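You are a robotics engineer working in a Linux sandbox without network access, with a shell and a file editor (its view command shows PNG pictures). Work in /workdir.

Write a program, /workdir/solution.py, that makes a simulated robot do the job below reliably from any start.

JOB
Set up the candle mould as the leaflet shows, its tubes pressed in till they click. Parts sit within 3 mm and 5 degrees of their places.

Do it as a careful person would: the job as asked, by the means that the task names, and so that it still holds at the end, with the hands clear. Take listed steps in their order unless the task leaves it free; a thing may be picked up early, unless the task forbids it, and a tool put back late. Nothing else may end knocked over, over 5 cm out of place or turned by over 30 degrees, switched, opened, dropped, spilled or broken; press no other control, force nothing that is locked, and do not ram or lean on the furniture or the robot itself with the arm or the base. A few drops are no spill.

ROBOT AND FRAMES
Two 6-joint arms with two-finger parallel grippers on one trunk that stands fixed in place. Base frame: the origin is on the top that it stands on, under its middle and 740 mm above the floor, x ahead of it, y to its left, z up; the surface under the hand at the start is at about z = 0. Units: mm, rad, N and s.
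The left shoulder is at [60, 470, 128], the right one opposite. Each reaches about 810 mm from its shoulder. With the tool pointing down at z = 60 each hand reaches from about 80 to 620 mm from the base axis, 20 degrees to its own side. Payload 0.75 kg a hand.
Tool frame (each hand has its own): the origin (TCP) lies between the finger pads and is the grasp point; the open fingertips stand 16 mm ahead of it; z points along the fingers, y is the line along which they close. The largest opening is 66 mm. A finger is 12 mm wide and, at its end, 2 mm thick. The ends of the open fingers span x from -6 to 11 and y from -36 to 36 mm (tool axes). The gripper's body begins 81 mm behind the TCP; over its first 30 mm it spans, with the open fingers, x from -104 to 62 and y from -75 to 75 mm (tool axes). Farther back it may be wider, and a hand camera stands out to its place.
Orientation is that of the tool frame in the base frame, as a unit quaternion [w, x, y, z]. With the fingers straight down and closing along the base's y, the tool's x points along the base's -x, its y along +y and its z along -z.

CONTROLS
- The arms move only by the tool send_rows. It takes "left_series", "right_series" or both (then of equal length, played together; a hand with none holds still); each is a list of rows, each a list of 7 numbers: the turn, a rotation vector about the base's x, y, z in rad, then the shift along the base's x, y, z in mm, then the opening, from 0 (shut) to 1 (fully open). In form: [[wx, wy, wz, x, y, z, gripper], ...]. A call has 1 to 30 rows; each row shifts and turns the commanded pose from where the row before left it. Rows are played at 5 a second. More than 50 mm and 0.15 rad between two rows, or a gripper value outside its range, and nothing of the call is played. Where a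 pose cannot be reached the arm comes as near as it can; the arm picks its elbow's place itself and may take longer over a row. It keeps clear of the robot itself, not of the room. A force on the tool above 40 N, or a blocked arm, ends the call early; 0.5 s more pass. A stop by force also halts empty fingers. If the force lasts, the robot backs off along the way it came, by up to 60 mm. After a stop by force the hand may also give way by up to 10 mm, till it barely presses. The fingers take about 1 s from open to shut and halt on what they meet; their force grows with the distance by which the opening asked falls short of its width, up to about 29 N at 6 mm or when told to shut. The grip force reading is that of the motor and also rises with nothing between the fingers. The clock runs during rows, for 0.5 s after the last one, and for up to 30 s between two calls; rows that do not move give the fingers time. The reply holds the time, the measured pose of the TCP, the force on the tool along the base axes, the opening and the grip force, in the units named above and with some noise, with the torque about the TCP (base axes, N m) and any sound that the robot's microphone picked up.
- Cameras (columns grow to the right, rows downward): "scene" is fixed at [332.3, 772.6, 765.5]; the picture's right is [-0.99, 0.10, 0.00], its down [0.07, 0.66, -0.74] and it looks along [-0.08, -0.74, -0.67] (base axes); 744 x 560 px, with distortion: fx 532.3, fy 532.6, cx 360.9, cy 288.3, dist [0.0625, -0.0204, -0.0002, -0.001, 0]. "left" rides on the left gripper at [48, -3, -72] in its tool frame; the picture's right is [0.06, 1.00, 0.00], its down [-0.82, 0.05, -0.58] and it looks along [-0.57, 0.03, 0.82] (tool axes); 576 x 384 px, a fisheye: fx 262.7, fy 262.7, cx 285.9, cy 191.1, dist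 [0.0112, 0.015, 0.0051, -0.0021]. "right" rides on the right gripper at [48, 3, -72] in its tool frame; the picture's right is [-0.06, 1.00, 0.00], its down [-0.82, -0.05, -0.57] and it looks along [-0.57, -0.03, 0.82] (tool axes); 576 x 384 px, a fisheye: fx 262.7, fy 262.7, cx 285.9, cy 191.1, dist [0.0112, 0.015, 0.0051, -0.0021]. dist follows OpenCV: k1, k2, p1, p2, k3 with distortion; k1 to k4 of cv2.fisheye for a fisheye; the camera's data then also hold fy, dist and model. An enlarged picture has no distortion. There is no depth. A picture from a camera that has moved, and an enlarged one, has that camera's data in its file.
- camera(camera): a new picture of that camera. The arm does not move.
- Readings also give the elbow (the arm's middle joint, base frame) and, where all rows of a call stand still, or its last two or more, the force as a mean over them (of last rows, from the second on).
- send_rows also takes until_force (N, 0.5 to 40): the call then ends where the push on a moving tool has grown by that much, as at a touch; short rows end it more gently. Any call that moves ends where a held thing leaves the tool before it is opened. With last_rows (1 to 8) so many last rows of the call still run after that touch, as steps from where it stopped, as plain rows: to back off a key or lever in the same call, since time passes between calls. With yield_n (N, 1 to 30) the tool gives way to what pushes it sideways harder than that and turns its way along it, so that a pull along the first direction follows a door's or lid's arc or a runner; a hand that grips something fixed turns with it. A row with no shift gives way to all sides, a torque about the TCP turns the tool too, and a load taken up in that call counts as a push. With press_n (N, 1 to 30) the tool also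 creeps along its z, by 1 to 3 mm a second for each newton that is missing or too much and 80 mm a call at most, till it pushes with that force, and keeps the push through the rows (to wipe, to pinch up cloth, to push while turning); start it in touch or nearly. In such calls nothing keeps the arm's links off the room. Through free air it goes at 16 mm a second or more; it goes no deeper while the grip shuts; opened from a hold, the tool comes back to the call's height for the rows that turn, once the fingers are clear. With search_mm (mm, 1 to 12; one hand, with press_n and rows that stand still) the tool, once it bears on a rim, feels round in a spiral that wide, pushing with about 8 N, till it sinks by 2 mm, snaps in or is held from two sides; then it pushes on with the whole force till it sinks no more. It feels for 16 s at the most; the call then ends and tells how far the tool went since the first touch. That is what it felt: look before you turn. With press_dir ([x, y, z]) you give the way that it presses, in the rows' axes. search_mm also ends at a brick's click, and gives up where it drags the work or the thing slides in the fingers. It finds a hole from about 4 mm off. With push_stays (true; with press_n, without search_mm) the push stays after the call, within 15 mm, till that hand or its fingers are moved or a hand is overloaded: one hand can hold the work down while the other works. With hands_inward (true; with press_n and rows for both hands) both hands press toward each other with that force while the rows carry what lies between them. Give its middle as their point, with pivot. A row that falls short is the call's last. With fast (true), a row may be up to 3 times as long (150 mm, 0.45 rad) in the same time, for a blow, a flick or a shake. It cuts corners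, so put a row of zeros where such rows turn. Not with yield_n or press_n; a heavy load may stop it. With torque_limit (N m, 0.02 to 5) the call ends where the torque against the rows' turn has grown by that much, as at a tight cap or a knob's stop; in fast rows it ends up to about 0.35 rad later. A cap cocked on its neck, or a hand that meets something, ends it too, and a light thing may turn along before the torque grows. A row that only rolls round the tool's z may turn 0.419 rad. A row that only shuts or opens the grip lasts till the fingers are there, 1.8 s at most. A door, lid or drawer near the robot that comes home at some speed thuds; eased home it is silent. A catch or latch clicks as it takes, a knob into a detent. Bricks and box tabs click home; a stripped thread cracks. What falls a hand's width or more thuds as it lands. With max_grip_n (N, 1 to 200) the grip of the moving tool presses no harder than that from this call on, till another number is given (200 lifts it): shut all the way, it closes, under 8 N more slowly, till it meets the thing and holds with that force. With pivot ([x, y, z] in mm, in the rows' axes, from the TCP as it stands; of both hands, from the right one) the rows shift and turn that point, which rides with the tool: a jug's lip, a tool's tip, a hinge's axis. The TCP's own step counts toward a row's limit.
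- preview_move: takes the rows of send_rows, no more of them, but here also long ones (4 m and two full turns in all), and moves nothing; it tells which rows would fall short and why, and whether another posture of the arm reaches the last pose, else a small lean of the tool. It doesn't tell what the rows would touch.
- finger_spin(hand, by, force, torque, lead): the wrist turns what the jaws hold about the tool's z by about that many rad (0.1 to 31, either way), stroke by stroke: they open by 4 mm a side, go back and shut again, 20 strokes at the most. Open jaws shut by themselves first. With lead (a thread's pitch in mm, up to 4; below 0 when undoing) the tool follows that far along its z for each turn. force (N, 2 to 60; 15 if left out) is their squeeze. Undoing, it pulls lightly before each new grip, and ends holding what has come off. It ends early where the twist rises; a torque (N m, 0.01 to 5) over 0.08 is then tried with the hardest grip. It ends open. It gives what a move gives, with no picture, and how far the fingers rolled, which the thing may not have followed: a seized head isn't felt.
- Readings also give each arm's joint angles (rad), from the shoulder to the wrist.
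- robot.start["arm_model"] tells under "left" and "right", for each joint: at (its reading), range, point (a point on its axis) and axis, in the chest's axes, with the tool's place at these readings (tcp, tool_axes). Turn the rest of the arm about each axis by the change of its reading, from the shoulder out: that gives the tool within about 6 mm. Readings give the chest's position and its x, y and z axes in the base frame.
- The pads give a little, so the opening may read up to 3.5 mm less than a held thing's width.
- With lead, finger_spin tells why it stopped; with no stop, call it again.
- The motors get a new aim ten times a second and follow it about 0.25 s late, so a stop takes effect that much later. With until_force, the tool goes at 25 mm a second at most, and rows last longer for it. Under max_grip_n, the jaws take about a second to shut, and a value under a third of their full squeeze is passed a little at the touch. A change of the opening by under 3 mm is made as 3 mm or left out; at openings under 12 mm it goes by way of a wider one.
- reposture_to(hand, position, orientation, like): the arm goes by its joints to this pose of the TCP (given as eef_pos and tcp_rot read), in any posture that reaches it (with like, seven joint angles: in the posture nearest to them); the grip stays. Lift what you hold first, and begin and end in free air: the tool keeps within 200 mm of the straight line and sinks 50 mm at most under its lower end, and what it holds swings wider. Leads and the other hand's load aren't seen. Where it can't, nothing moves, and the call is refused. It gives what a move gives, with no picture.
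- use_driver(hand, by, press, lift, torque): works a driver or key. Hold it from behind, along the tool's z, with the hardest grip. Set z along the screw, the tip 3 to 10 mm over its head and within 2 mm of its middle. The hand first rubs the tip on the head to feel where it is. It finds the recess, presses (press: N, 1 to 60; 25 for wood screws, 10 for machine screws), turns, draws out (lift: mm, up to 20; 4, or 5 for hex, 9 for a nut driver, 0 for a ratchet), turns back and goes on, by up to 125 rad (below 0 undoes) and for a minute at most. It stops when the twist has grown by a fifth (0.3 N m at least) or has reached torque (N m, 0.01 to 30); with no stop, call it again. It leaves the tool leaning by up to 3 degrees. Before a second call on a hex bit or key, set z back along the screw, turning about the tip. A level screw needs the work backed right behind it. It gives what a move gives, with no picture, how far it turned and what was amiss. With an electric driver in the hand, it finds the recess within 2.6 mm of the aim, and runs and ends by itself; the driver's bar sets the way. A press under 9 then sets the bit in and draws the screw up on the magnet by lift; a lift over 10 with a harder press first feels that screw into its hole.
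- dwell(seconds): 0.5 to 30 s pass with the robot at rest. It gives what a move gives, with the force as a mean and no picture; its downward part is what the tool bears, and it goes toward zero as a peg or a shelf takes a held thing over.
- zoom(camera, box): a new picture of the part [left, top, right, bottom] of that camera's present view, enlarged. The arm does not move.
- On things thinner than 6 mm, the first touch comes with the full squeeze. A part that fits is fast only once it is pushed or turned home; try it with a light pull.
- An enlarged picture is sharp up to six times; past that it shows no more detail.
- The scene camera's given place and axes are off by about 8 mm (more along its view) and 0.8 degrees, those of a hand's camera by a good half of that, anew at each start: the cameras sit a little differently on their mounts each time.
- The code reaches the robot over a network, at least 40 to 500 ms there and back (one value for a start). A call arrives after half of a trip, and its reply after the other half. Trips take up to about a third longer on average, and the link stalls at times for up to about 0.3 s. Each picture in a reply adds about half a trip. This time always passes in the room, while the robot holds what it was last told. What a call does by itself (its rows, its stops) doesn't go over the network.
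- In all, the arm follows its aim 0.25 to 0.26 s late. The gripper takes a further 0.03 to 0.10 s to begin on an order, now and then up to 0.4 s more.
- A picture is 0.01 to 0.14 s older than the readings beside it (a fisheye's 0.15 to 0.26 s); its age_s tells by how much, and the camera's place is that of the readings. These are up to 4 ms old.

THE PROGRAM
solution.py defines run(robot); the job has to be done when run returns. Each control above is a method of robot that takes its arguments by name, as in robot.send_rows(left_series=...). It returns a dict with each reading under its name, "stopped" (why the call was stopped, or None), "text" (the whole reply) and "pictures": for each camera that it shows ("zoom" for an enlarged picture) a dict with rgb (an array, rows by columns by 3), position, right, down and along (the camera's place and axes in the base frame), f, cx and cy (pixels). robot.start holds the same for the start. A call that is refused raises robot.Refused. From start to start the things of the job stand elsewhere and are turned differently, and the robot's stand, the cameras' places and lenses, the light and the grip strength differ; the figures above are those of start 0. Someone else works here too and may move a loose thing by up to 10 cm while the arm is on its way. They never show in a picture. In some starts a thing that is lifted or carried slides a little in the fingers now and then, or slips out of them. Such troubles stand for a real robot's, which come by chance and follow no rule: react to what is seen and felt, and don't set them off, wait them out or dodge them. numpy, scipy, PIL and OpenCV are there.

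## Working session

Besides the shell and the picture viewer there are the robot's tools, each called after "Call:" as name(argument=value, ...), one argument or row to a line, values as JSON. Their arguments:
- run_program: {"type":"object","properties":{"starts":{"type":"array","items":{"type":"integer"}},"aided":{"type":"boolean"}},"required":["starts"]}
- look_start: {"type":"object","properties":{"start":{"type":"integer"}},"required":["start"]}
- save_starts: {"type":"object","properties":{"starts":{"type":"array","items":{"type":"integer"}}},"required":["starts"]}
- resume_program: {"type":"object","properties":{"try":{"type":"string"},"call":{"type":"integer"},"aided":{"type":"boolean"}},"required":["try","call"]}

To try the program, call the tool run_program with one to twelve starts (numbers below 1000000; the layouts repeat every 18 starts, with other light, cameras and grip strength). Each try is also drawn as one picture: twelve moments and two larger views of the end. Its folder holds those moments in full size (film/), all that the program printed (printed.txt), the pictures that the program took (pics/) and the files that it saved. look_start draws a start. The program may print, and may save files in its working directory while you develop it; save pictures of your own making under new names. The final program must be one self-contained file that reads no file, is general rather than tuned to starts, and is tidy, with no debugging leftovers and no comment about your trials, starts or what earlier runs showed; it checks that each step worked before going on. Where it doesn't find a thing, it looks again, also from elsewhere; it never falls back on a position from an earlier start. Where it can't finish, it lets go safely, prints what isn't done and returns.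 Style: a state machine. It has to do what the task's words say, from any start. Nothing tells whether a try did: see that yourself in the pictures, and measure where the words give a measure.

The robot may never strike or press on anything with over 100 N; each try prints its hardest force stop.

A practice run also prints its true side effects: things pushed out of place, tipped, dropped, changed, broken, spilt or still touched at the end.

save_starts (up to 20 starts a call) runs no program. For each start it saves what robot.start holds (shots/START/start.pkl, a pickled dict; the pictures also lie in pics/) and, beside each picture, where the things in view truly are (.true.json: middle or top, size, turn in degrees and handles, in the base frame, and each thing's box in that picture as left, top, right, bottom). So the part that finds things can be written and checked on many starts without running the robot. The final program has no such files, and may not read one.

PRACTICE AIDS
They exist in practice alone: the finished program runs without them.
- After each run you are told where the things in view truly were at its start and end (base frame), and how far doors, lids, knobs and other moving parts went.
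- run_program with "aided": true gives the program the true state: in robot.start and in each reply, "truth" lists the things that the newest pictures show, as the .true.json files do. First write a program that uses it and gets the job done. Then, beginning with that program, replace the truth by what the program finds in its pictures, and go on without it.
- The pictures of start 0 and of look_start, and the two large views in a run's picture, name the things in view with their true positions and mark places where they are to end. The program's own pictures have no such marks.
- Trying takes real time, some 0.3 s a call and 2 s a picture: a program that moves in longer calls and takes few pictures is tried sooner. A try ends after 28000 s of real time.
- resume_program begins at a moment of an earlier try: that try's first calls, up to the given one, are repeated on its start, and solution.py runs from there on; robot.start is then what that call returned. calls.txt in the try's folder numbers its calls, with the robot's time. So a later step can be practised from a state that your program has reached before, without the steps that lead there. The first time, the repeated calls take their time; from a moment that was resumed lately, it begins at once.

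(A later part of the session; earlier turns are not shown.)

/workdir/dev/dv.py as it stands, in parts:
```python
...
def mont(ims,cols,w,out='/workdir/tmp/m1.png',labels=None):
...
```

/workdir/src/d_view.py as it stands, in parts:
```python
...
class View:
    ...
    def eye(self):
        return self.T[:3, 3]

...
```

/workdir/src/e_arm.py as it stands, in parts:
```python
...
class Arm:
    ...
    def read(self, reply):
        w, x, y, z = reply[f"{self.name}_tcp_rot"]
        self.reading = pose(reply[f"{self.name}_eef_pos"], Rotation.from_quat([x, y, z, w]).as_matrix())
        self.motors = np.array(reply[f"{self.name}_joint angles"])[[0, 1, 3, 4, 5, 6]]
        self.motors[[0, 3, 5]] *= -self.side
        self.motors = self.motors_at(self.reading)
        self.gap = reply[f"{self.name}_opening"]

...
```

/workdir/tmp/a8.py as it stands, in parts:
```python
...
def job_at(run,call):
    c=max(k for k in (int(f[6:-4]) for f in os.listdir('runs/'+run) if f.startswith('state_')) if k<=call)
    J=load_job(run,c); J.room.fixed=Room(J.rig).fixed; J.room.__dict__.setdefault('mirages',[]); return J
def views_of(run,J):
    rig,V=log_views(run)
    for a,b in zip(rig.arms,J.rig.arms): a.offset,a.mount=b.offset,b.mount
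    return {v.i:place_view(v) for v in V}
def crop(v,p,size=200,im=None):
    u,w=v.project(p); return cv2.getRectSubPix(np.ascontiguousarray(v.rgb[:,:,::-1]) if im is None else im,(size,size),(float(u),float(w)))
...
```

```bash
cd /workdir && cat src/j_scout.py src/k_hands.py
```

```text
# ------------------------------------------------------------------ looking

WANTED = {"leaflet": 1, "pin block": 1, "pin": 3, "tube block": 1, "pan": 1, "bar": 1, "tube": 3}
# For the left hand, mirrored for the right: the camera's place, its target (None: the base) and
# the bearing of its picture's top. The varied postures are what tells the joints' offsets apart.
SURVEY = (((270, 110, 400), None, -75), ((210, 300, 420), None, -60), ((130, 260, 400), (80, 220, 0), -140),
          ((150, 250, 390), None, 120), ((330, 450, 400), (320, 440, 0), 50),
          ((440, 240, 400), (470, 200, 0), 15), ((400, 170, 400), None, 0))


def ways_to_lie(thing):
    """The poses that look alike from afar."""
    if thing.kind in ROUND and abs(thing.T[2, 2]) > 0.9:
        up = flat_pose(*thing.middle[:2], 0)
        return [thing.T] if thing.kind == "pin" else [up, up @ pose(Z * TUBE_LENGTH, spin(0, np.pi))]
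    centre = apply(thing.T, thing.shape.bounds()[0])
    frame = flat_pose(*centre[:2], yaw_of(thing.T[:3, 2 if thing.kind in ROUND else 0]))
    return [frame @ rest for rest in RESTS[thing.kind]]


def surround(shape, T, margin):
    points = apply(T, shape.points[::3])
    return np.vstack([points + margin * way for way in (X, -X, Y, -Y)])


class Scout:
    """Finds the things and measures their poses with the hands' cameras."""

    def __init__(self, rig, room):
        self.rig, self.room, self.calibration = rig, room, Calibration(rig.arms)

    def park(self, arm):
        home = arm.solve(pose((330, arm.side * 450, 330), spin(1, np.pi - 0.5)))
        if np.abs(arm.q - home).max() > 0.15:
            self.room.go(arm, home)

    def take_turn(self, arm):
        self.park(self.rig.other(arm))

    def tour(self, arm):
        """Pictures of this arm's side of the table, taken from above everything."""
        self.take_turn(arm)
        self.rig.set_gap(arm, FULL_GAP)
        mirror, calibration = np.array([1, arm.side, 1]), self.calibration
        for eye, target, bearing in SURVEY:
            centre = calibration.base.T[:3, 3] if calibration.base else (230, 0, 0)
            q = self.room.viewpoints(arm, eye * mirror, centre if target is None else target * mirror, TALLEST)
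            if len(q):
                tops = -(arm.chain(q)[0] @ arm.mount)[:, :3, 1]
                self.room.go(arm, q[np.argmax(tops @ (rot(Z * bearing * DEG) @ X * mirror))], TALLEST)
                yield self.rig.view(arm)

    def calibrate(self, view):
        arm, calibration = view.arm, self.calibration
        if not calibration.knows_mount(arm):
            tips = np.array(list(itertools.product(both(18), both(48), (16, -22))))
            calibration.see_fingers(self.rig.view(arm, apply(arm.tool, tips)))
        if not calibration.sightings:
            found = Chart([place_view(view)], reach=400).matches("base", 1, 0.6)
            calibration.base = Thing("base", found[0][1]) if found else None
        base = calibration.base
        if base and len(Outline(place_view(view), base.shape, base.T, [view.fingers]).points) > 350:
            calibration.see_base(self.rig.view(arm, surround(base.shape, base.T, 40)))

    def first_survey(self):
        views = []
        for arm in self.rig.arms:
            for view in self.tour(arm):
                views.append(view)
                self.calibrate(view)
        if min(map(self.calibration.count, self.rig.arms)) < 2:
            return False
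        self.room.things = [self.calibration.base]
        chart = Chart([place_view(view) for view in views])
        self.room.table = chart.table_outline()
        find_things(chart, self.room, {**WANTED, "tube": 0})
        del chart
        self.calibration.see_landmarks(views, self.room)
        self.find([place_view(view) for view in views])
        for view in views:
            view.lighten()
        return True

    def missing(self):
        return {kind: count - len(self.room.all(kind)) for kind, count in WANTED.items()}

    def find(self, views, middle=(270, 0), reach=630):
        if max(self.missing().values()) > 0:
            find_things(Chart(views, middle, reach), self.room, self.missing())

    def refresh(self, view):
        """Forget the loose things that are not where they were, and find them anew in the view."""
        for thing in list(self.room.things):
            if thing.slot is None and thing.kind in MARKS and thing is not view.arm.holding:
                if agreement([view], thing, self.room.fixed + self.room.scenery(thing), "table") > 0.6:
                    self.room.things.remove(thing)
        self.find([view], view.eye, 420)

    def face(self, point, distance=250.0, slant=0.0, without=(), times=3):
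        """Bring a camera to look down at a point, from a new place each time; gives its arm."""
        options = []
        for arm in self.rig.arms:
            inward = unit((arm.shoulder - point) * (1, 1, 0))
            for far, back, aside in itertools.product((1, 1.3), (0, 0.3, 0.6), (0, -0.4, 0.4)):
                eye = point + far * distance * unit(Z + back * inward + aside * np.cross(Z, inward))
                hidden = any(shape.blocks(apply(inv(T), [point]), apply(inv(T), eye))[0]
                             for shape, T in self.room.fixed + self.room.scenery(*without))
                cost = 5 * (far + abs(np.hypot(back, aside) - slant)) + 20 * hidden
                cost += np.linalg.norm(point - arm.shoulder) / 60
                options += [(cost + ease(q), arm, q, eye)
                            for q in self.room.viewpoints(arm, eye, point, SAFE_HEIGHT)[::2]]
        for _ in range(times):
            if options:
                _, arm, q, eye = min(options, key=lambda o: o[0] + np.abs(o[2] - o[1].q).sum())
                self.take_turn(arm)
                self.rig.set_gap(arm, FULL_GAP)
                self.room.go(arm, q)
                yield arm
                options = [option for option in options if np.linalg.norm(option[3] - eye) > 100]

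    def search_views(self, near):
        """Pictures of the place where something was lost, then of its surroundings, then of the whole table."""
        for way in (0 * X, X, Y, -X, -Y) if near is not None else ():
            for arm in self.face(near + 150 * way, distance=320, times=1):
                yield self.rig.view(arm)
        for arm in self.rig.arms:
            yield from self.tour(arm)

    def fit(self, view, thing, T, ways, tries=4):
        parts = self.room.all("tube") + self.room.all("base") if thing.kind == "stand" else [thing]
        others = [view.fingers, *self.room.scenery(*parts, view.arm.holding)]
        other = self.rig.other(view.arm)
        if other.holding:
            others.append((finger_shape(other.gap), other.tool))
        if view.arm.holding not in (None, thing):
            others.append((view.arm.holding.shape, view.tool @ view.arm.in_hand))
        return fit_shape([(view, others)], thing.shape, T, ways, tries)

    def examine(self, thing):
        """Look closely at a loose thing to learn which way round it lies."""
        for arm in self.face(thing.middle, without=[thing], times=2):
            view = self.rig.view(arm, surround(thing.shape, thing.T, 18))
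            fits = [self.fit(view, thing, T, table_ways(T, thing.middle, 3.5, 4, 2)) for T in ways_to_lie(thing)]
            best = max(fits, key=lambda fit: fit.evidence)
            if best.good(0.6):
                thing.T, thing.sure = best.T, True
                break
        return thing.sure

    def fit_near(self, view, thing, T, shift, turn, height, lean):
        middle = Thing(thing.kind, T).middle
        ways = [table_ways(T, middle, shift, turn, height), turns(T, middle, X * lean * DEG, Y * lean * DEG)]
        return self.fit(view, thing, T, np.vstack(ways), 7)

    def measure(self, view, thing, T, tilt=0.4):
        """The pose near T of a thing close to the hand, as that hand's camera sees it, or None."""
        for doubt in ((2.5, 1.5, 2.5, tilt), (6, 5, 4, 3 * tilt)):
            fit = self.fit_near(view, thing, T, *doubt)
            if fit.good(0.6):
                return fit.T
        return None

    def fit_held(self, arm, view, in_hand, play):
        T, (x, y, z) = view.tool @ in_hand, view.tool[:3, :3].T
        ways = np.vstack([slides(x * 2.5 * play, z * 2 * play, y * 0.5),
                          turns(T, apply(view.tool, PADS), y * 2.5 * play * DEG, z * 1.5 * DEG, x * DEG)])
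        return fit_shape([(view, [view.fingers])], arm.holding.shape, T, ways)

    def measure_held(self, arm, view):
        """Update the pose of the held part in the hand, if it is near the one expected."""
        fit = self.fit_held(arm, view, arm.in_hand, 1)
        if not fit.good(0.8):
            fit = max(fit, self.fit_held(arm, view, arm.in_hand, 2.5), key=lambda f: f.merit)
        if fit.good(0.68):
            arm.in_hand = inv(view.tool) @ fit.T
        return fit.good(0.68)

    def find_held(self, arm):
        """Look for the held part in all the ways that it may have swung and slid between the fingers."""
        shape = arm.holding.shape
        if self.measure_held(arm, self.rig.view(arm, surround(shape, arm.carried, 12))):
            return True
        swings = pose(PADS, spin(1, np.arange(-180, 180, 10) * DEG)) @ pose(-PADS) @ arm.in_hand
        slid = {"tube": (0, -18, 25, 50), "pin": (0,)}.get(arm.holding.kind, (-25, 0, 25))
        along = Z if arm.holding.kind in ROUND else X
        guesses = [swing @ pose(along * slide) for swing in swings for slide in slid]
        view = self.rig.view(arm, np.vstack([apply(arm.tool @ T, shape.points[::9]) for T in guesses]))
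        guesses.sort(key=lambda T: -rough_match(view, shape, view.tool @ T, [view.fingers]))
        best = max((self.fit_held(arm, view, T, 2.5) for T in guesses[:24]), key=lambda fit: fit.evidence)
        if best.good(0.6):
            arm.in_hand = inv(view.tool) @ best.T
        return self.measure_held(arm, self.rig.view(arm, surround(shape, arm.carried, 12)))


# ------------------------------------------------------------------ handling

# On its way in a part stops at these heights above its seat, coming at these speeds. The bar and the pins
# slide the last bit by themselves: a hand that held them there would tip the tubes till they came loose.
DESCENTS = {"tube": ((0, 2),), "pan": ((1, 2),), "bar": ((9, 3),), "pin": ((116, 2.5), (85, 5), (55, 6), (25, 6))}
HELD_UP = {"tube": 13.0, "pan": 3.0, "bar": 4.0, "pin": 7.0}    # one that stays this much higher has caught


class Failed(Exception):
    """A step did not work."""


class Misplaced(Failed):
    """A part that has been set in may have left its place."""


def strays(kind, A, B, eye=None):
    """How far a part's ends lie apart between two poses; of a part in its place, those that an eye sees."""
    ends = np.outer((0, 1) if eye is None else (1,), Z * TUBE_LENGTH if kind == "tube" else Z * PIN_LENGTH)
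    ends = ends if kind in ROUND else np.outer((-1, 1), X * 80)
    off = apply(A, ends) - apply(B, ends)
    if eye is not None:     # an eye tells distances far less well than directions
        rays = apply(A, ends) - eye
        off -= 0.6 * rays * ((off * rays).sum(1) / (rays * rays).sum(1))[:, None]
    return np.linalg.norm(off, axis=1).max()


def squared(T, goal, kind):
    """The goal, turned about its axis so that the part looks the same but has least far to turn."""
    if kind in ROUND:
        return pose(goal[:3, 3], turn_onto(T[:3, 2], goal[:3, 2]) @ T[:3, :3])
    return max(goal @ alike(kind), key=lambda G: G[:3, 0] @ T[:3, 0])


class Hands:
    """Takes parts and sets them in, correcting each move by what the hand's camera sees."""

    def __init__(self, rig, room, scout):
        self.rig, self.room, self.scout = rig, room, scout

    def go_above(self, arm, tool, heights):
        for height, back in itertools.product(heights, (0, 30)):
            q = arm.solve(shifted(backed(tool, back), Z * height))
            if self.room.clearance(arm, q, load=arm.load) > 8:
                return self.room.go(arm, q)
        self.room.go(arm, arm.solve(tool))

    def approach(self, plan):
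        """Come over a loose part and see that it is still there."""
        arm, thing = plan.arm, plan.thing
        self.scout.take_turn(arm)
        self.rig.set_gap(arm, FULL_GAP)
        self.go_above(arm, backed(thing.T @ plan.grasp, HOVER), (130, 90, 50))
        self.scout.refresh(self.rig.view(arm))
        if thing not in self.room.things:
            raise Failed(f"the {thing.kind} has been moved")

    def close_in(self, plan, stops):
        """Bring the fingers just short of their place on a part, measuring it at each stop; gives its pose."""
        arm, thing, rig, T = plan.arm, plan.thing, self.rig, plan.thing.T
        rig.set_gap(arm, plan.gap)
        for distance in stops:
            rig.line(arm, backed(T @ plan.grasp, distance), 15)
            view = rig.view(arm, surround(thing.shape, T, 10))
            T = self.scout.measure(view, thing, T, 1.2 if thing.kind == "pin" else 0.4)
            if T is None or np.linalg.norm(Thing(thing.kind, T).middle - thing.middle) > 12:
                raise Failed(f"the {thing.kind} is not under the hand")
        rig.settle(arm, backed(T @ plan.grasp, 20), TIPS, 0.9, (T @ plan.grasp)[:3, 2])
        return T

    def grasp(self, plan):
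        arm, thing, rig = plan.arm, plan.thing, self.rig
        thing.T = self.close_in(plan, (HOVER, 22))
        tool = thing.T @ plan.grasp
        rig.line(arm, tool, 7)
        rig.settle(arm, tool, TIPS, 1.0, tool[:3, 0], 2)
        if plan.width == SHAFT_WIDTH:   # only fingertips that touch the table reach round it
            rig.push(arm, tool, -Z * 7, apply(tool, TIPS))
            rig.relax(arm)
        rig.set_gap(arm, 0)
        if abs(arm.gap - plan.width + 1.5) > 4 or arm.gap < SHUT:
            raise Failed(f"the fingers missed the {thing.kind}")
        arm.holding, arm.in_hand = thing, inv(arm.tool) @ thing.T
        arm.in_hand[1, 3] -= apply(inv(arm.tool), thing.middle)[1]

    def pass_on(self, giver, posture, plan):
        """Hold the part out, and take it with the other hand."""
        taker, thing = plan.arm, plan.thing
        self.scout.take_turn(giver)
        self.room.go(giver, posture)
        self.scout.find_held(giver)
        thing.T = giver.carried
        self.room.go(taker, taker.solve(backed(thing.T @ plan.grasp, 2 * HOVER)))
        try:
            self.grasp(plan)
            giver.holding = None
        finally:
            idle = taker if giver.holding else giver
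            self.rig.set_gap(idle, release_gap(thing.kind))
            self.rig.line(idle, backed(idle.tool, HOVER), 10)

    def lift(self, arm, height):
        """Raise the held part by this much; one that is in the mould, till it is out of it."""
        kind, place = arm.holding.kind, apply(inv(self.room.one("base").T), arm.carried[:3, 3])
        if (np.abs(place[:2]) < (90, 30)).all() and arm.carried[2, 2] > 0.9:
            height = max(height, SEATS[kind] + ENTRIES[kind] + 20 - place[2])
        if height > 1:
            self.rig.line(arm, shifted(arm.tool, Z * height), 8, free=False)

    def support(self, kind, slot):
        """What the part is to rest on, and its seat in that thing's axes."""
        if kind == "tube":
            return self.room.one("base"), pose((slot, 0, SOCKET_FLOOR))
        if kind == "pan":
            return Thing("stand", self.room.one("base").T), pose(Z * SEATS["pan"])
        if kind == "bar":
            return self.room.one("pan"), pose(Z * SADDLE_FLOOR)
        bar = self.room.one("bar")
        along = slot * np.sign(bar.T[:3, 0] @ self.room.one("base").T[:3, 0])
        return bar, pose((along, 0, BAR_HEIGHT - PIN_SHAFT))

    def view_of(self, arm, shape, T, support):
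        return self.rig.view(arm, np.vstack([surround(shape, T, 5), surround(support.shape, support.T, 0)]))

    def line_up(self, plan):
        """Bring the held part just over its place; gives the pose that it has when it is home."""
        arm, thing, rig = plan.arm, plan.thing, self.rig
        support, seat = self.support(thing.kind, plan.slot)
        depth = ENTRIES[thing.kind]
        for turn in range(6):
            view = self.view_of(arm, thing.shape, arm.carried, support)
            if not self.scout.measure_held(arm, view) or strays(thing.kind, inv(plan.grasp), arm.in_hand) > 14:
                raise Failed(f"the {thing.kind} has shifted in the fingers")
            seen = self.scout.measure(view, support, support.T)
            if seen is None:
                raise Misplaced(f"the place for the {thing.kind} cannot be made out")
            mouth = apply(seen @ seat, Z * depth)
            goal = flat_pose(*mouth[:2], yaw_of(seen[:3, 0]), mouth[2] - depth)
            goal = squared(arm.carried if turn else plan.goal, goal, thing.kind)
            off = twist_between(arm.carried, shifted(goal, Z * depth))
            if off[5] > -9 and np.linalg.norm(off[3:5]) < 0.7 + 0.15 * turn and np.linalg.norm(off[:3]) < DEG:
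                break
            tool = shifted(goal @ inv(arm.in_hand), Z * (depth + 5))
            if turn == 0:
                rig.line(arm, shifted(tool, Z * 3), 8)
            rig.line(arm, tool, 8)
            rig.settle(arm, tool, arm.in_hand[:3, 3], 0.6, Z, 3)
        return goal

    def lower(self, arm, goal):
        """Lower the part onto its seat; False if it is held up on the way."""
        kind = arm.holding.kind
        for height, speed in DESCENTS[kind]:
            tool = shifted(goal @ inv(arm.in_hand), Z * height)
            self.rig.line(arm, tool, speed, free=False)
            if arm.tool[2, 3] - tool[2, 3] > HELD_UP[kind]:
                return False
            if height > 5:
                self.rig.settle(arm, tool, apply(inv(tool), apply(goal, Z * ENTRIES[kind])), 0.9, Z, 2)
        return True

    def press_held(self, arm, goal, before):
        """Press the held tube down, harder and harder, till it clicks or the fingers slide on it."""
        for force in (14, 24, 31, 38):
            self.rig.push(arm, goal @ inv(arm.in_hand), -Z * force, goal[:3, 3])
            clicked, height = self.rig.clicked > before, arm.carried[2, 3] - goal[2, 3]
            if clicked or not -3 < height < 6:
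                break
        self.rig.relax(arm)
        if height >= 6 and not clicked:
            raise Failed("the tube sticks in the socket's mouth")
        return clicked

    def bear_down(self, plan):
        """Press on a tube's rim with the fingertips, till it clicks or as hard as any push fit needs."""
        arm, rig, before = plan.arm, self.rig, self.rig.clicked
        self.scout.take_turn(arm)
        self.go_above(arm, backed(plan.thing.T @ plan.grasp, HOVER + 20), (20,))
        tool = self.close_in(plan, (HOVER + 20, 22)) @ plan.grasp
        rig.line(arm, backed(tool, 5), 5)
        rig.settle(arm, backed(tool, 5), TIPS, 0.7, Z, 3)
        rig.set_gap(arm, RIM_GAP)
        for force in (12, 27, 33, 40):
            rig.push(arm, tool, -Z * force, apply(tool, TIPS))
            borne = abs(arm.tool[2, 3] - tool[2, 3] + 2) < 6
            if rig.clicked > before or not borne:
                break
        rig.relax(arm)
        rig.line(arm, backed(tool, 5), 3, free=False)
        rig.set_gap(arm, plan.gap)
        rig.line(arm, backed(tool, HOVER + 20), 8)
        if not borne:
            raise Misplaced("the fingers do not bear on the tube")

    def lay_down(self, arm, goal):
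        tool = goal @ inv(arm.in_hand)
        with suppress(Stopped):     # it has met the table sooner than expected
            self.rig.line(arm, shifted(tool, Z * 12), 5, free=False)
            self.rig.line(arm, tool, 3, free=False)
        self.let_go(arm, goal)

    def let_go(self, arm, goal):
        thing, arm.holding = arm.holding, None
        thing.T, thing.sure = goal, False
        self.rig.set_gap(arm, release_gap(thing.kind))
        self.rig.line(arm, backed(arm.tool, HOVER), 10)

    def inspect(self, arm, thing):
        """Whether the part is seen to sit in its place; else where it is seen, if at all."""
        support, seat = self.support(thing.kind, thing.slot)
        thing.T, thing.sure = squared(thing.T, support.T @ seat, thing.kind), True
        view = self.view_of(arm, thing.shape, thing.T, support)
        below = self.scout.measure(view, support, support.T)
        if below is None:
            return False, None
        place_view(view, support.T @ inv(below))
        near = self.scout.fit_near(view, thing, thing.T, 0.8, 0.4, 0.8, 0.3)
        far = self.scout.fit_near(view, thing, thing.T, 3.5, 2.5, 10 if thing.kind == "pin" else 4, 2.5)
        if near.good(0.7, 25) and near.merit > far.merit - 0.05:
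            return True, None
        return (strays(thing.kind, far.T, thing.T, view.eye) < 3, far.T) if far.good(0.6) else (False, None)
```

```bash
cd /workdir && cat src/m_job.py; cat dev/hooks.py dev/x7.py tmp/chaos.py; cat tmp/a8.py
```

```text
# ------------------------------------------------------------------ the job

ORDER = (("tube", SLOTS), ("pan", (0.0,)), ("bar", (0.0,)), ("pin", SLOTS))


class Job:
    """A state machine: each state is a method that does one step and gives the next state."""
    PATIENCE = 12   # troubles that it bears without getting any further
    PRESSES = 24    # times that it presses on a tube at the most

    def __init__(self, robot):
        self.rig = Rig(robot)
        self.room = Room(self.rig)
        self.scout, self.planner = Scout(self.rig, self.room), Planner(self.room)
        self.hands = Hands(self.rig, self.room, self.scout)
        self.plan = self.last_seen = None
        self.troubles = self.furthest = self.misfits = self.presses = 0
        self.tried_grasps, self.unproven, self.doubt = [], [], False

    def run(self, state):
        while state:
            try:
                state = state()
            except (Failed, Stopped) as trouble:
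                print(f"{state.__name__}: {trouble}")
                self.troubles += 1
                self.doubt |= isinstance(trouble, (Misplaced, Stopped))
                beyond = self.troubles - self.PATIENCE
                state = self.recover if beyond < 0 else self.give_up if beyond < 5 else self.report

    def seated(self, *kinds):
        return [thing for thing in self.room.things if thing.slot is not None and thing.kind in kinds]

    def due(self):
        """The kind of part whose turn it is, and its empty places."""
        for kind, slots in ORDER:
            empty = [slot for slot in slots if all(thing.slot != slot for thing in self.seated(kind))]
            if empty:
                return kind, empty
        return None, []

    def unpressed(self):
        return max(len(self.seated("tube")) - self.rig.clicked, 0)

    def press_is_due(self):
        """Tubes are pressed home before the pan goes on; those that come loose later, at the very end."""
        return self.unpressed() and self.presses < self.PRESSES and not (self.due()[0] and self.seated("pan"))

    def lose(self, thing):
        self.last_seen = thing.middle * (1, 1, 0)
        if thing in self.room.things:
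            self.room.things.remove(thing)

    def survey(self):
        if not self.scout.first_survey():
            raise Failed("the base cannot be found")
        return self.choose

    def choose(self):
        self.plan, (kind, slots) = None, self.due()
        if self.doubt:
            return self.check
        if len(self.seated(*PART_BALLS)) > self.furthest:
            self.furthest, self.troubles = len(self.seated(*PART_BALLS)), 0
        if self.press_is_due():
            return self.press_down
        if kind is None:
            return self.finish
        loose = [thing for thing in self.room.all(kind) if thing.slot is None]
        if len(loose) < len(slots):
            return self.search
        for thing in loose:
            if not thing.sure and not (kind == "pin" and thing.upright) and not self.scout.examine(thing):
                self.lose(thing)
                self.room.mirages.append(thing)
                raise Failed(f"the {kind} is not where it was")
        plans = [plan for thing in loose for plan in self.planner.plans(thing, slots)]
        if not plans:
            loose[0].sure = False
            raise Failed(f"no hand can take the {kind}")
        self.planner.look_ahead(plans, loose, slots)
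        self.plan = min(plans, key=lambda plan: plan.cost + 12 * sum(
            np.abs(twist_between(tool, plan.thing.T @ plan.grasp) / (0.2, 0.2, 0.2, 9, 9, 9)).max() < 1
            for tool in self.tried_grasps))
        return self.take

    def search(self):
        kind = self.due()[0]
        for view in self.scout.search_views(self.last_seen):
            self.scout.refresh(view)
            if self.scout.missing()[kind] <= 0:
                return self.choose
        self.room.mirages.clear()
        raise Misplaced(f"a {kind} cannot be found")

    def take(self):
        plan, self.misfits = self.plan, 0
        self.tried_grasps.append(plan.thing.T @ plan.grasp)
        self.hands.approach(plan)
        self.hands.grasp(plan)
        self.hands.lift(plan.arm, LIFTS[plan.thing.kind])
        return self.carry

    def carry(self):
        arm, thing = self.plan.arm, self.plan.thing
        if self.misfits > 4:
            return self.put_down
        if not self.scout.find_held(arm):
            self.misfits += 2
            self.scout.park(arm)
            raise Failed(f"the {thing.kind} cannot be made out in the hand")
        held = replace(self.plan, grasp=inv(arm.in_hand))
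        plans = self.planner.finished([held], self.due()[1])
        if not plans:
            return self.put_down if thing.kind == "tube" else self.hand_over
        self.plan = min(plans, key=lambda plan: plan.cost + 10 * (plan.slot != held.slot))
        self.misfits += 1
        self.scout.take_turn(arm)
        self.hands.go_above(arm, shifted(self.plan.goal @ held.grasp, Z * ENTRIES[thing.kind]), (35, 22))
        return self.set_in

    def hand_over(self):
        giver, self.misfits = self.plan.arm, self.misfits + 1
        found = self.planner.handing_over(giver, self.due()[1])
        if not found:
            return self.put_down
        try:
            self.hands.pass_on(giver, *found)
        finally:
            self.plan = self.plan if giver.holding else found[1]
        return self.carry

    def set_in(self):
        plan = self.plan
        plan.goal = self.hands.line_up(plan)
        if not self.hands.lower(plan.arm, plan.goal):
            raise Failed(f"the {plan.thing.kind} does not go in")
        return self.press if plan.thing.kind == "tube" else self.release

    def press(self):
        self.presses += 1
        if self.hands.press_held(self.plan.arm, self.plan.goal, min(self.rig.clicked, len(self.seated("tube")))):
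            self.plan.thing.pressed = self.presses
        return self.release

    def release(self):
        plan, self.plan = self.plan, None
        plan.thing.slot = plan.slot
        self.hands.let_go(plan.arm, plan.goal)
        self.doubt |= not self.hands.inspect(plan.arm, plan.thing)[0]
        self.doubt |= self.due()[0] is None and not self.unpressed()
        return self.choose

    def press_down(self):
        """The sounds don't tell which tube is loose, so the tubes are pressed from above in turn."""
        tube = min(self.seated("tube"), key=lambda tube: tube.pressed)
        tube.pressed = self.presses = self.presses + 1
        plan = self.planner.pressing(tube)
        if not np.isfinite(plan.cost):
            raise Misplaced("no hand can press on the tube")
        self.hands.bear_down(plan)
        self.doubt = self.due()[0] is None and not self.unpressed()
        return self.choose

    def check(self):
        """Look over the mould: its parts may have left their places, and a lost one may have fallen in."""
        kind, slots = self.due()
        lost = [Thing(kind, self.planner.seat(kind, slot), slot) for slot in slots if self.scout.missing()[kind] > 0]
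        self.unproven, elsewhere = self.seated("pan", "bar", "pin") or self.seated("tube"), {}
        for arm in self.scout.face(apply(self.room.one("base").T, Z * SEATS["bar"]), 200, 0.7, self.room.things):
            view = self.rig.view(arm) if lost else None
            fallen = [thing for thing in lost if agreement([view], thing, self.room.scenery()) > 0.45][:1]
            self.room.things += fallen
            self.unproven, lost = self.unproven + fallen, []
            verdicts = {thing: self.hands.inspect(arm, thing) for thing in self.unproven}
            elsewhere.update({thing: T for thing, (_, T) in verdicts.items() if T is not None})
            self.unproven = [thing for thing, (sits, _) in verdicts.items() if not sits]
            if not self.unproven:
                break
        self.doubt = False
        for kind, _ in reversed(ORDER):     # a part is taken anew only if nothing rests on it
            for thing in [thing for thing in self.unproven if thing.kind == kind]:
                self.unproven.remove(thing)
                thing.T, thing.slot, thing.pressed = elsewhere.get(thing, thing.T), None, 0
                self.troubles += 1
                print(f"check: the {kind} does not sit in its place")
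                if thing not in elsewhere:
                    self.lose(thing)
            if self.seated(kind):
                break
        return self.choose if self.troubles < self.PATIENCE else self.give_up

    def put_down(self):
        arm = self.plan.arm
        goal = self.planner.resting_place(arm, self.due()[1])
        if goal is None:
            self.scout.park(arm)
            raise Failed(f"the {arm.holding.kind} cannot be laid down")
        self.hands.go_above(arm, goal @ inv(arm.in_hand), (60, 40))
        self.hands.lay_down(arm, goal)
        self.troubles += 1
        return self.choose if self.troubles < self.PATIENCE else self.give_up

    def recover(self):
        """Get the hand clear after a trouble, and go on with what it still holds."""
        if not self.plan:
            for arm in self.rig.arms:
                if self.room.clearance(arm, arm.q) < 8:
                    self.rig.line(arm, backed(arm.tool, HOVER + 20), 6, free=False)
            return self.choose if self.room.things else self.survey
        arm, thing = self.plan.arm, self.plan.thing
        if arm.holding and arm.gap > SHUT:
            self.hands.lift(arm, 0)
            return self.carry
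        if arm.holding:
            thing.T, arm.holding, self.doubt = arm.carried, None, True
            self.rig.call("dwell", seconds=2)
        self.rig.set_gap(arm, self.plan.gap)
        if np.linalg.norm(arm.tool[:3, 3] - thing.middle) < 110:
            self.rig.line(arm, backed(arm.tool, 30), 10)
        self.lose(thing)
        return self.choose

    def give_up(self):
        """Lay down what a hand still holds: in a free place or, failing that, right below."""
        arm = self.plan and self.plan.arm
        if arm and arm.holding and self.troubles < self.PATIENCE + 2:
            return self.put_down if self.recover() == self.carry else self.finish
        if arm and arm.holding:
            self.hands.lay_down(arm, self.planner.place_below(arm))
        return self.finish

    def finish(self):
        for arm in sorted(self.rig.arms, key=lambda arm: abs(arm.tool[1, 3])):
            self.scout.park(arm)
        return self.choose if self.troubles < self.PATIENCE and self.press_is_due() else self.report

    def report(self):
        undone = [f"{len(slots) - len(self.seated(kind))} {kind}(s) not set in"
                  for kind, slots in ORDER if len(self.seated(kind)) < len(slots)]
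        undone += [f"{self.unpressed()} tube(s) not heard to click"] * bool(self.unpressed())
        undone += [f"the {thing.kind} not seen to sit right" for thing in self.unproven]
        print("Not done: " + ", ".join(undone) if undone else "The candle mould is set up.")


def run(robot):
    job = Job(robot)
    job.run(job.survey)


# ---- development hooks (not part of the final program)
import sys,os,pickle,time,traceback
sys.path.insert(0,'/workdir/dev')
from rec import Rec
np.set_printoptions(precision=2,suppress=True,linewidth=170)
LOG=open('out.txt','w'); REC=[None]
def ncall(): return len(REC[0].log)-1
def log(*a): print(f'[{ncall()}]',*a,file=LOG,flush=True)
def dd(t): return np.r_[t[:3]/DEG,t[3:]].round(1)
def _draw(view,shape,T,others):
    im=view.rgb[:,:,::-1].copy(); o=Outline(view,shape,T,others)
    if len(o.pixels):
        w,g=view.edges_across(o.pixels,o.normals,4); hit=((np.abs(w)<1.5)&(g>0.3)).any(1)
        for p,h in zip(o.pixels,hit): cv2.circle(im,(int(p[0]*8+.5),int(p[1]*8+.5)),7,(0,255,0) if h else (255,0,255),-1,cv2.LINE_AA,3)
    return im
_fit=fit_shape; NF=[0]
def fit_shape(views,shape,T0,ways,tries=4):
    f=_fit(views,shape,T0,ways,tries); who=sys._getframe(1).f_code.co_name
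    if who not in('see_landmarks','sharpened','see_base','see_fingers') and not(who=='fit_held' and sys._getframe(2).f_code.co_name=='<genexpr>'):
        if who in('fit','fit_held'): who=sys._getframe(2).f_code.co_name
        if who=='fit_near': who=sys._getframe(3).f_code.co_name
        name=[k for k,s in SHAPES.items() if s is shape]; NF[0]+=1; os.makedirs('fits',exist_ok=True); v,others=views[0]
        log(f'   fit{NF[0]}',who,name[0] if name else '?',f'{f.score:.2f} n{f.count} m{f.merit:.2f}',dd(twist_between(T0,f.T)))
        cv2.imwrite(f'fits/{NF[0]}.jpg',_draw(v,shape,f.T,others))
        pickle.dump(dict(call=ncall(),kind=name[0] if name else None,T0=T0,T=f.T,ways=ways,cam=v.T,tool=v.tool,gap=v.gap,who=who,lens={k:x for k,x in v.lens.items() if k!='rgb'},
            others=[([k for k,s in SHAPES.items() if s is sh] or ['fingers'])[0:1]+[T] for sh,T in others]),open(f'fits/{NF[0]}.pkl','wb'))
    return f
_settle=Rig.settle
def settle(self,arm,goal,point,*a,**k):
    n=ncall(); e0=np.linalg.norm(apply(arm.tool,point)-apply(goal,point)); _settle(self,arm,goal,point,*a,**k)
    log(f'   settle {e0:.1f} ->',(apply(arm.tool,point)-apply(goal,point)).round(1),(twist_between(goal,arm.tool)[:3]/DEG).round(1),ncall()-n)
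Rig.settle=settle
def last(): return [r for n,k,r in REC[0].log if 'clock' in r][-1]
def save_state(job,name,state):
    job.state_name=state
    r=job.rig.robot; job.rig.robot=None; c=job.scout.calibration; keep=c.sightings,c.bearings; c.sightings,c.bearings=[],[]
    job.ncall=ncall()+getattr(job,'call0',0); open(f'state_{name}.pkl','wb').write(_dumps(job)); job.rig.robot=r; c.sightings,c.bearings=keep
import io
class _P(pickle.Pickler):
    def persistent_id(s,o): return o.__name__ if isinstance(o,type) and globals().get(o.__name__) is o and o.__module__==__name__ else None
class _U(pickle.Unpickler):
    def persistent_load(s,n): return globals()[n]
def _dumps(o):
    import copyreg
    class P(_P):
        def reducer_override(s,x):
            if type(x).__module__==__name__ and not isinstance(x,type) and hasattr(x,'__dict__'): return (copyreg._reconstructor,(type(x),object,None),x.__dict__)
            return NotImplemented
    b=io.BytesIO(); P(b).dump(o); return b.getvalue()
def load_state(path,robot):
    job=_U(open(path,'rb')).load(); job.rig.robot=robot; job.call0=job.ncall
    job.room.fixed=Room(job.rig).fixed; job.room.__dict__.setdefault('mirages',[])
    for k,v in dict(unproven=[]).items(): job.__dict__.setdefault(k,v)
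    return job
def resumed(robot):
    return load_state(open('/workdir/tmp/resume_'+os.getcwd().split('start')[-1]).read().strip(),robot) if robot.start['clock']>1 else None
def print(*a,file=None,**k):
    import builtins
    builtins.print(*a,file=file,**k) if file else (builtins.print(*a),log('PRINT',*a))
def _wrap_state(name):
    f=getattr(Job,name)
    def g(self):
        if name in('choose',) and self.room.things: save_state(self,f'{ncall()+getattr(self,"call0",0)}',name)
        p=self.plan
        log('>>',name,f'{last()["clock"]:.0f}s c{self.rig.clicked}',(p.arm.name,p.thing.kind,p.thing.middle.round(),p.slot,round(p.cost,1),p.gap) if name=='take' else '')
        if name in('set_in','take','release','press','carry','recover','search','put_down','press_down','check'): save_state(self,f'{ncall()+getattr(self,"call0",0)}',name)
        r=f(self)
        if name in('survey','search'): log([(t.kind,*t.middle[:2].round().astype(int).tolist()) for t in self.room.things if t.slot is None])
        return r
    g.__name__=name; setattr(Job,name,g)
for _n in [n for n,f in vars(Job).items() if callable(f) and f.__code__.co_argcount==1 and n not in('due','__init__','unpressed','seated','press_is_due')]: _wrap_state(_n)
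def _rep(arm,tag,goal=None):
    r=last(); log('  ',tag,dd(twist_between(goal,arm.carried)) if goal is not None else '',r.get(arm.name+'_mean force') or r[arm.name+'_wrist_force'],arm.gap,r[arm.name+'_grip_force'],[l for l in r['text'].split('\n') if 'heard' in l])
_push=Rig.push
def push(self,arm,goal,force,point,*a,**k):
    _push(self,arm,goal,force,point,*a,**k); _rep(arm,f'push {np.linalg.norm(force):.0f} {dd(twist_between(goal,arm.tool))}')
Rig.push=push
_lower=Hands.lower
def lower(self,arm,goal):
    _rep(arm,'lined',goal); r=_lower(self,arm,goal); _rep(arm,f'lowered {r}',goal); return r
Hands.lower=lower
_inspect=Hands.inspect
def inspect(self,arm,thing):
    r=_inspect(self,arm,thing)
    log('   inspect',r[0],thing.kind,'' if r[1] is None else dd(twist_between(thing.T,r[1]))); return r
Hands.inspect=inspect
def run(robot):
    R=REC[0]=Rec(robot); t0=time.time(); c0=time.process_time()
    try:
        J=resumed(R) or Job(R)
        J.run(getattr(J,getattr(J,'state_name','survey')))
    except Exception: log(traceback.format_exc())
    finally: R.save(); log('END real',round(time.time()-t0),'cpu',round(time.process_time()-c0),'MB',__import__('resource').getrusage(0).ru_maxrss//1024)
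_call=Rig.call
def call(self,control,**k):
    r=_call(self,control,**k); h=[l for l in r['text'].split('\n') if 'heard' in l]
    if h: log('   HEARD',h,sys._getframe(1).f_code.co_name,[sys._getframe(i).f_code.co_name for i in range(2,7)])
    return r
Rig.call=call
# development only: make test situations by letting go of parts
START=int(os.getcwd().split('start')[-1]); TODO=list(eval(open('/workdir/tmp/chaos.py').read()).get(START,[]))
def _drop(rig,arm):
    log('   LETGO',arm.holding.kind,arm.carried[:3,3].round()); rig.play(arm,[arm.aim]*5,grip=1.0); rig.play(arm,[arm.aim]*6,grip=0.0)
    raise Stopped('test: let go')
def _next(kind,mode):
    for t in TODO:
        if t[0]==kind and t[1]==mode:
            if len(t)>3 and t[3]>0: TODO[TODO.index(t)]=(*t[:3],t[3]-1); return None
            TODO.remove(t); return t
_travel=Rig.travel
def travel(self,arm,corners,*a,**k):
    t=arm.holding and sys._getframe(2).f_code.co_name=='go_above' and sys._getframe(3).f_code.co_name=='carry' and _next(arm.holding.kind,'drop')
    if not t: return _travel(self,arm,corners,*a,**k)
    P=np.array([arm.q,*corners]); L=np.r_[0,np.cumsum(np.linalg.norm(np.diff(arm.chain(P)[0][:,:3,3],axis=0),axis=1)+1e-6)]; s=t[2]*L[-1]
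    _travel(self,arm,[*P[1:][L[1:]<s],np.array([np.interp(s,L,j) for j in P.T])],*a,**k); _drop(self,arm)
Rig.travel=travel
_lift=Hands.lift
def lift(self,arm,height):
    _lift(self,arm,height)
    if height<=0: return
    kind=arm.holding.kind
    if _next(kind,'lift'): _drop(self.rig,arm)
    t=_next(kind,'turn')
    if t:
        J=JOB[0]; P=J.planner; thing=arm.holding; J.scout.find_held(arm); keep=GRASPS[kind],RESTS[kind]; rest=RESTS[kind][t[2]]
        GRASPS[kind]=[Grasp(inv(rest)@top_grasp(a,4.0,l,0).tool,abs(a)/20+abs(l)/10) for a in (-70,-55,-42,42,55,70) for l in (-20,0,20)]; RESTS[kind]=[rest]; P.finished=lambda plans,slots: plans
        try:
            q,plan=P.handing_over(arm,[0.0]); self.pass_on(arm,q,plan); J.plan=plan; J.scout.take_turn(plan.arm); J.scout.find_held(plan.arm)
            g=P.resting_place(plan.arm,[0.0]); self.go_above(plan.arm,g@inv(plan.arm.in_hand),(60,40)); self.lay_down(plan.arm,g)
        finally: GRASPS[kind],RESTS[kind]=keep; del P.finished
        log('   TURNED',thing.middle.round()); raise Failed('test: turned')
JOB=[None]; _init=Job.__init__
def init(self,r): _init(self,r); JOB[0]=self
Job.__init__=init
Hands.lift=lift
{96:[('pin','drop',0.4),('pin','drop',0.5,1)],97:[('pin','drop',0.6),('pin','drop',0.2,1)],98:[('pin','drop',0.3,1),('pin','drop',0.7,1)],99:[('pin','drop',0.8),('pin','drop',0.5,1)],100:[('pin','drop',0.2),('pin','drop',0.6,1)],101:[('pin','drop',0.7,1),('pin','drop',0.9,1)]}
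exec(open('dev/dv.py').read())
import os
def job_at(run,call):
    c=max(k for k in (int(f[6:-4]) for f in os.listdir('runs/'+run) if f.startswith('state_')) if k<=call)
    J=load_job(run,c); J.room.fixed=Room(J.rig).fixed; J.room.__dict__.setdefault('mirages',[]); return J
def views_of(run,J):
    rig,V=log_views(run)
    for a,b in zip(rig.arms,J.rig.arms): a.offset,a.mount=b.offset,b.mount
    return {v.i:place_view(v) for v in V}
def crop(v,p,size=200,im=None):
    u,w=v.project(p); return cv2.getRectSubPix(np.ascontiguousarray(v.rgb[:,:,::-1]) if im is None else im,(size,size),(float(u),float(w)))
class Replay:
    class Refused(Exception): pass
    def __init__(s,L,i): s.L,s.i=L,i
    def __getattr__(s,n):
        def f(**k):
            s.i+=1; nn,kk,r=s.L[s.i]; assert nn==n,(s.i,nn,n); return r
        return f
```

```bash
cd /workdir && cp -r src bak/src_029 && cat dev/sub.py && cat dev/dv.py && cat tmp/a5.py && cat tmp/sum.sh && ls runs && df -h /workdir | tail -1
```

```text
def sub(f,a,b):
    f='/workdir/'+f; s=open(f).read(); assert s.count(a)==1,(f,a,s.count(a)); open(f,'w').write(s.replace(a,b))
def between(f,a,b,new):
    "replace from the start of a up to (not including) b"
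    f='/workdir/'+f; s=open(f).read(); assert s.count(a)==1,(f,a,s.count(a)); i=s.index(a); j=s.index(b,i+1) if b else len(s); open(f,'w').write(s[:i]+new+s[j:])
import sys,pickle,glob,time; sys.path.insert(0,'/workdir/dev')
for f in sorted(glob.glob('/workdir/src/[a-y]_*.py')): exec(compile(open(f).read(),f,'exec'))
import kin0
np.set_printoptions(precision=2,suppress=True,linewidth=160)
def draw(view,items,scale=1.0,others=()):
    im=cv2.resize(view.rgb[:,:,::-1],None,fx=scale,fy=scale,interpolation=cv2.INTER_CUBIC).copy()
    for i,(sh,T) in enumerate(items):
        o=Outline(view,sh,T,[x for j,x in enumerate(items) if j!=i]+list(others))
        if not len(o.pixels): continue
        w,g=view.edges_across(o.pixels,o.normals,4); hit=((np.abs(w)<1.5)&(g>0.3)).any(1)
        for p,h in zip(o.pixels,hit):
            p=(p+0.5)*scale-0.5
            cv2.circle(im,(int(p[0]*8+.5),int(p[1]*8+.5)),8,(0,255,0) if h else (255,0,255),-1,cv2.LINE_AA,3)
    return im
def mont(ims,cols,w,out='/workdir/tmp/m1.png',labels=None):
    o=[]
    for i,im in enumerate(ims):
        im=cv2.resize(im,(w,int(im.shape[0]*w/im.shape[1])),interpolation=cv2.INTER_AREA if w<im.shape[1] else cv2.INTER_CUBIC)
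        if labels: cv2.putText(im,str(labels[i]),(4,14),0,0.45,(0,255,255),1)
        o.append(im)
    H=max(i.shape[0] for i in o); o=[np.vstack([i,np.zeros((H-i.shape[0],w,3),np.uint8)]) for i in o]
    while len(o)%cols: o.append(o[0]*0)
    cv2.imwrite(out,np.vstack([np.hstack(o[i:i+cols]) for i in range(0,len(o),cols)]))
def shots(run):
    out=[]; last=None
    for i,(n,k,d) in enumerate(pickle.load(open(f'/workdir/runs/{run}/log.pkl','rb'))):
        if 'left_eef_pos' in d: last=d
        if n in('zoom','camera'): out.append(dict(i=i,kind=n,cam=k['camera'],pic=list(d['pictures'].values())[0],read=last,args=k))
    return out
def readT(r,h): return pose(r[h+'_eef_pos'],kin0.q2R(r[h+'_tcp_rot']))
from scipy.spatial import cKDTree
def fit_geom(fn,g,free,items,ways_fn,blurs=(6,4,3,2,1.5,1.1,1,1),verbose=True):
    "items: list of [view,T,others]; g: dict"
    g=dict(g)
    for blur in blurs:
        sh=fn(g); H=np.eye(len(free))*0.3; b=np.zeros(len(free)); keep=[]
        pert=[fn({**g,k:g[k]+1e-4}) for k in free]
        for it in items:
            v,T,oth=it; o=Outline(v,sh,T,oth)
            if len(o.pixels)<12: continue
            eye=apply(inv(T),v.eye); P=apply(T,sh.outline(eye)[0]); idx=cKDTree(P).query(o.points)[1]
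            Jg=[]
            for p in pert:
                Q=apply(T,p.outline(eye)[0])
                Jg.append(((v.project(Q[idx])-o.pixels)*o.normals).sum(1)/1e-4 if len(Q)==len(P) else np.zeros(len(idx)))
            Jg=np.array(Jg).T; ways=ways_fn(v,T); Jp=o.across@ways.T
            wh,we=v.edges_across(o.pixels,o.normals,int(2.5*blur+3)); be=we*np.exp(-wh**2/(2*blur**2)); shr=be/(be.sum(1,keepdims=True)+.12)
            w=shr.sum(1); r=(shr*wh).sum(1)
            A=np.linalg.inv(Jp.T@(Jp*w[:,None])+np.eye(len(ways))); Bm=Jp.T@(Jg*w[:,None]); c=Jp.T@r
            H+=Jg.T@(Jg*w[:,None])-Bm.T@A@Bm; b+=Jg.T@r-Bm.T@A@c; keep.append((it,A,Bm,c,ways))
        d=np.linalg.solve(H,b)
        for k,x in zip(free,d): g[k]+=x
        for it,A,Bm,c,ways in keep: it[1]=twisted(it[1],(A@(c-Bm@d))@ways)
    if verbose: print({k:round(float(x),2) for k,x in g.items()})
    return g
def camways(v,T,a=3,s=8): return np.vstack([turns(T,v.eye,X*a*DEG,Y*a*DEG,Z*a*DEG),slides(X*s,Y*s,Z*s)])
from rec import *
import cam0
def log_views(run):
    "rig and hand views of a logged run"
    L=load_log(run)
    class F: start=L[0][2]
    rig=Rig(F); out=[]
    for i,(n,k,r) in enumerate(L):
        if 'left_eef_pos' in r:
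            for a in rig.arms: a.read(r)
        if n in('camera','zoom') and k['camera']!='scene':
            class G:
                camera=zoom=staticmethod(lambda **k: r)
            rig.robot=G; a=rig.arms[k['camera']=='right']
            v=rig.view(a,None if n=='camera' else np.zeros((2,3))); v.i=i; v.kind=n; out.append(v)
    return rig,out
WANT={'leaflet':1,'pin block':1,'pin':3,'tube block':1,'pan':1,'bar':1,'tube':3}
def calibrated(run,fresh=False):
    import os
    rig,V=log_views(run); room=Room(rig)
    F=[v for v in V if v.kind=='camera']; Zs=[v for v in V if v.kind=='zoom']
    cf=rundir(run)+'/cal2.pkl'
    if os.path.exists(cf) and not fresh:
        d=pickle.load(open(cf,'rb')); room.things=[Thing(k,T) for k,T in d[2]]; room.table=d[3]
        for a,(o,m) in zip(rig.arms,d[:2]): a.offset,a.mount=o,m
    else:
        cal=Calibration(rig.arms); t=[time.time()]
        for a in rig.arms:
            v=[z for z in Zs if z.arm is a][0]; Zs.remove(v); cal.see_fingers(v)
        base=cal.base=Thing('base',Chart([place_view(F[0])]).matches('base',1)[0][1]); room.things.append(base)
        for v in Zs: cal.see_base(place_view(v))
        t.append(time.time())
        c=Chart([place_view(v) for v in F]); room.table=c.table_outline(); find_things(c,room,{k:n for k,n in WANT.items() if k!='tube'}); t.append(time.time())
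        cal.see_landmarks(F,room); t.append(time.time())
        find_things(Chart([place_view(v) for v in F]),room,{'tube':3}); t.append(time.time()); print(np.diff(t).round(1),len(cal.bearings),end=' ')
        pickle.dump([(a.offset,a.mount) for a in rig.arms]+[[(t.kind,t.T) for t in room.things],room.table],open(cf,'wb'))
    return rig,[place_view(v) for v in F],room
NAMES={'mould tube':'tube','pouring pan':'pan','wick bar':'bar','wick pin':'pin'}
def true_things(s):
    out=[]
    for t in cam0.truth(s%18):
        k=NAMES.get(t['name'],t['name']); x,y,z=t['centre']; a=t['yaw']*DEG
        if k=='tube': T=flat_pose(x,y,0) if t['tilt']<45 else flat_pose(x,y,a-np.pi/2)@pose((-60,0,12.95),rot(Y*88.23*DEG))
        elif k=='pin': T=flat_pose(x,y,0,5.5)
        else: T=flat_pose(x,y,a)
        if not any(o.kind==k and np.linalg.norm(o.T[:3,3]-T[:3,3])<3 for o in out): out.append(Thing(k,T))
    return out
def load_fit(run,n,L=None):
    d=pickle.load(open(f'{rundir(run)}/fits/{n}.pkl','rb')); L=L or load_log(run)
    pic=[p for nn,k,r in L[:d['call']+1] for p in r['pictures'].values()][-1]
    v=View(pic,d['cam']); v.tool=d['tool']; v.gap=d['gap']; v.fingers=(finger_shape(v.gap),v.tool)
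    d['others']=[(v.fingers[0] if k=='fingers' else SHAPES[k],T) for k,T in d['others']]; d['view']=v; d['shape']=SHAPES.get(d['kind'])
    return d
class _U(pickle.Unpickler):
    def persistent_load(s,n): return globals()[n]
def load_job(run,call):
    return _U(open(f'{rundir(run)}/state_{call}.pkl','rb')).load()
def top_map(room,out='/workdir/tmp/m1.png',extra=(),sc=0.9,box=(-150,800,-650,650)):
    im=np.full((int((box[1]-box[0])*sc),int((box[3]-box[2])*sc),3),255,np.uint8)
    px=lambda p:(int((box[3]-p[1])*sc),int((box[1]-p[0])*sc))
    for t in room.things:
        for p in apply(t.T,t.shape.points): cv2.circle(im,px(p),1,{'tube':(90,90,90),'pan':(200,60,0),'bar':(0,90,160),'pin':(0,0,255)}.get(t.kind,(0,160,200)),-1)
    for c,r in extra: cv2.circle(im,px(c),int(r*sc),(0,150,0),1)
    for p,r in (((0,0),50),((60,470),108),((60,-470),108)): cv2.circle(im,px(p),int(r*sc),(0,0,0),1)
    if out: cv2.imwrite(out,im)
    return im
exec(open('dev/dv.py').read())
import os,gc
def survey(run):
    st=sorted(int(f[6:-4]) for f in os.listdir('runs/'+run) if f.startswith('state_'))
    J=load_job(run,st[0]); rig,V=log_views(run)
    for a,b in zip(rig.arms,J.rig.arms): a.offset,a.mount=b.offset,b.mount
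    return J,rig,[place_view(v) for v in V if v.kind=='camera' and v.i<=st[0]]
def ev(run):
    J,rig,F=survey(run); s=int(run.split('start')[1]); tr=true_things(s)
    room=Room(rig); room.things=[J.room.one('base')]; room.table=J.room.table
    find_things(Chart(F),room,WANTED)
    out=[]
    for t in room.things[1:]:
        c=[o for o in tr if o.kind==t.kind]
        if not c: out.append(f'{t.kind}?'); continue
        o=min(c,key=lambda o:np.linalg.norm(o.middle-t.middle)); d=np.linalg.norm(o.middle-t.middle)
        if t.kind=='leaflet': e=inv(o.T)@t.T; out.append(f'leaflet {e[:3,3].round()} {yaw_of(e[:3,0])/DEG:.1f}')
        elif d>9: out.append(f'{t.kind} {t.middle.round()} up{t.upright} off {d:.0f} ({o.middle.round()})')
    print(run,s%18,len(room.things),out,flush=True)
if __name__=='__main__':
  for run in sys.argv[1:]: ev(run); gc.collect()
#!/bin/bash
for d in /workdir/runs/$1_start*; do echo "== $(basename $d): $(grep -c 'HEARD.*snap' $d/out.txt) snaps; $(tail -1 $d/out.txt)"; grep "HEARD.*[^p]'\]\|HEARD.*pop\|>> press_down\|inspect False\|Trace\|PRINT [^T]\|>> search\|>> put_down\|lowered False" $d/out.txt | cut -c1-${2:-140}; done
023_start37
023_start47
024_start72
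024_start73
024_start74
024_start75
024_start76
024_start77
025_start78
025_start79
025_start80
025_start81
025_start82
025_start83
026_start84
026_start85
026_start86
026_start87
026_start88
026_start89
027_start90
027_start91
027_start92
027_start93
027_start94
027_start95
028_start100
028_start101
028_start96
028_start97
028_start98
028_start99
029_start100
029_start101
029_start96
029_start97
029_start98
029_start99
/dev/vda        252G  6.1G   76G   8% /
```

```bash
cd /workdir && cat > tmp/b1.py <<'EOF'
exec(open('tmp/a8.py').read())
CASES=[('029_start96',319,(365,3,16)),('029_start99',323,(489,33,44)),('029_start101',389,(281,-22,29))]
ims=[];lab=[]
for run,c,p in CASES:
    J=job_at(run,c); V=views_of(run,J)
    W=[v for i,v in V.items() if i>=c and v.kind=='camera'][:5]
    for v in W: ims.append(crop(v,np.array(p,float),170)); lab.append(f'{v.i} {v.eye.round()}')
    while len(ims)%5: ims.append(ims[-1]*0); lab.append('')
mont(ims,5,300,labels=lab)
EOF
python3 tmp/b1.py; grep -n ">>\|PRINT" runs/029_start96/out.txt | tail -30 | cut -c1-150
```

```text
197:[290] >> release 715s c3 
202:[293] >> choose 719s c3 
203:[293] >> take 719s c3 ('left', 'pin', array([440., 120., 144.]), 0.0, np.float64(8.2), np.float64(35.6))
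208:[304] >> carry 745s c3 
212:[308] PRINT carry: test: let go
213:[308] >> recover 753s c3 
214:[311] >> choose 760s c3 
215:[311] >> check 760s c3 
228:[317] >> choose 765s c3 
229:[317] >> search 765s c3 
231:[319] >> choose 772s c3 
234:[323] PRINT choose: the pin is not where it was
235:[323] >> recover 780s c3 
236:[323] >> choose 780s c3 
237:[323] >> search 780s c3 
239:[363] >> choose 899s c3 
242:[367] PRINT choose: the pin is not where it was
243:[367] >> recover 908s c3 
244:[367] >> choose 908s c3 
245:[367] >> search 908s c3 
247:[369] >> choose 911s c3 
250:[373] PRINT choose: the pin is not where it was
251:[373] >> recover 918s c3 
252:[373] >> choose 918s c3 
253:[373] >> search 918s c3 
255:[375] >> choose 921s c3 
258:[379] PRINT choose: the pin is not where it was
259:[379] >> recover 927s c3 
260:[379] >> choose 927s c3 
261:[379] >> search 927s c3 
```

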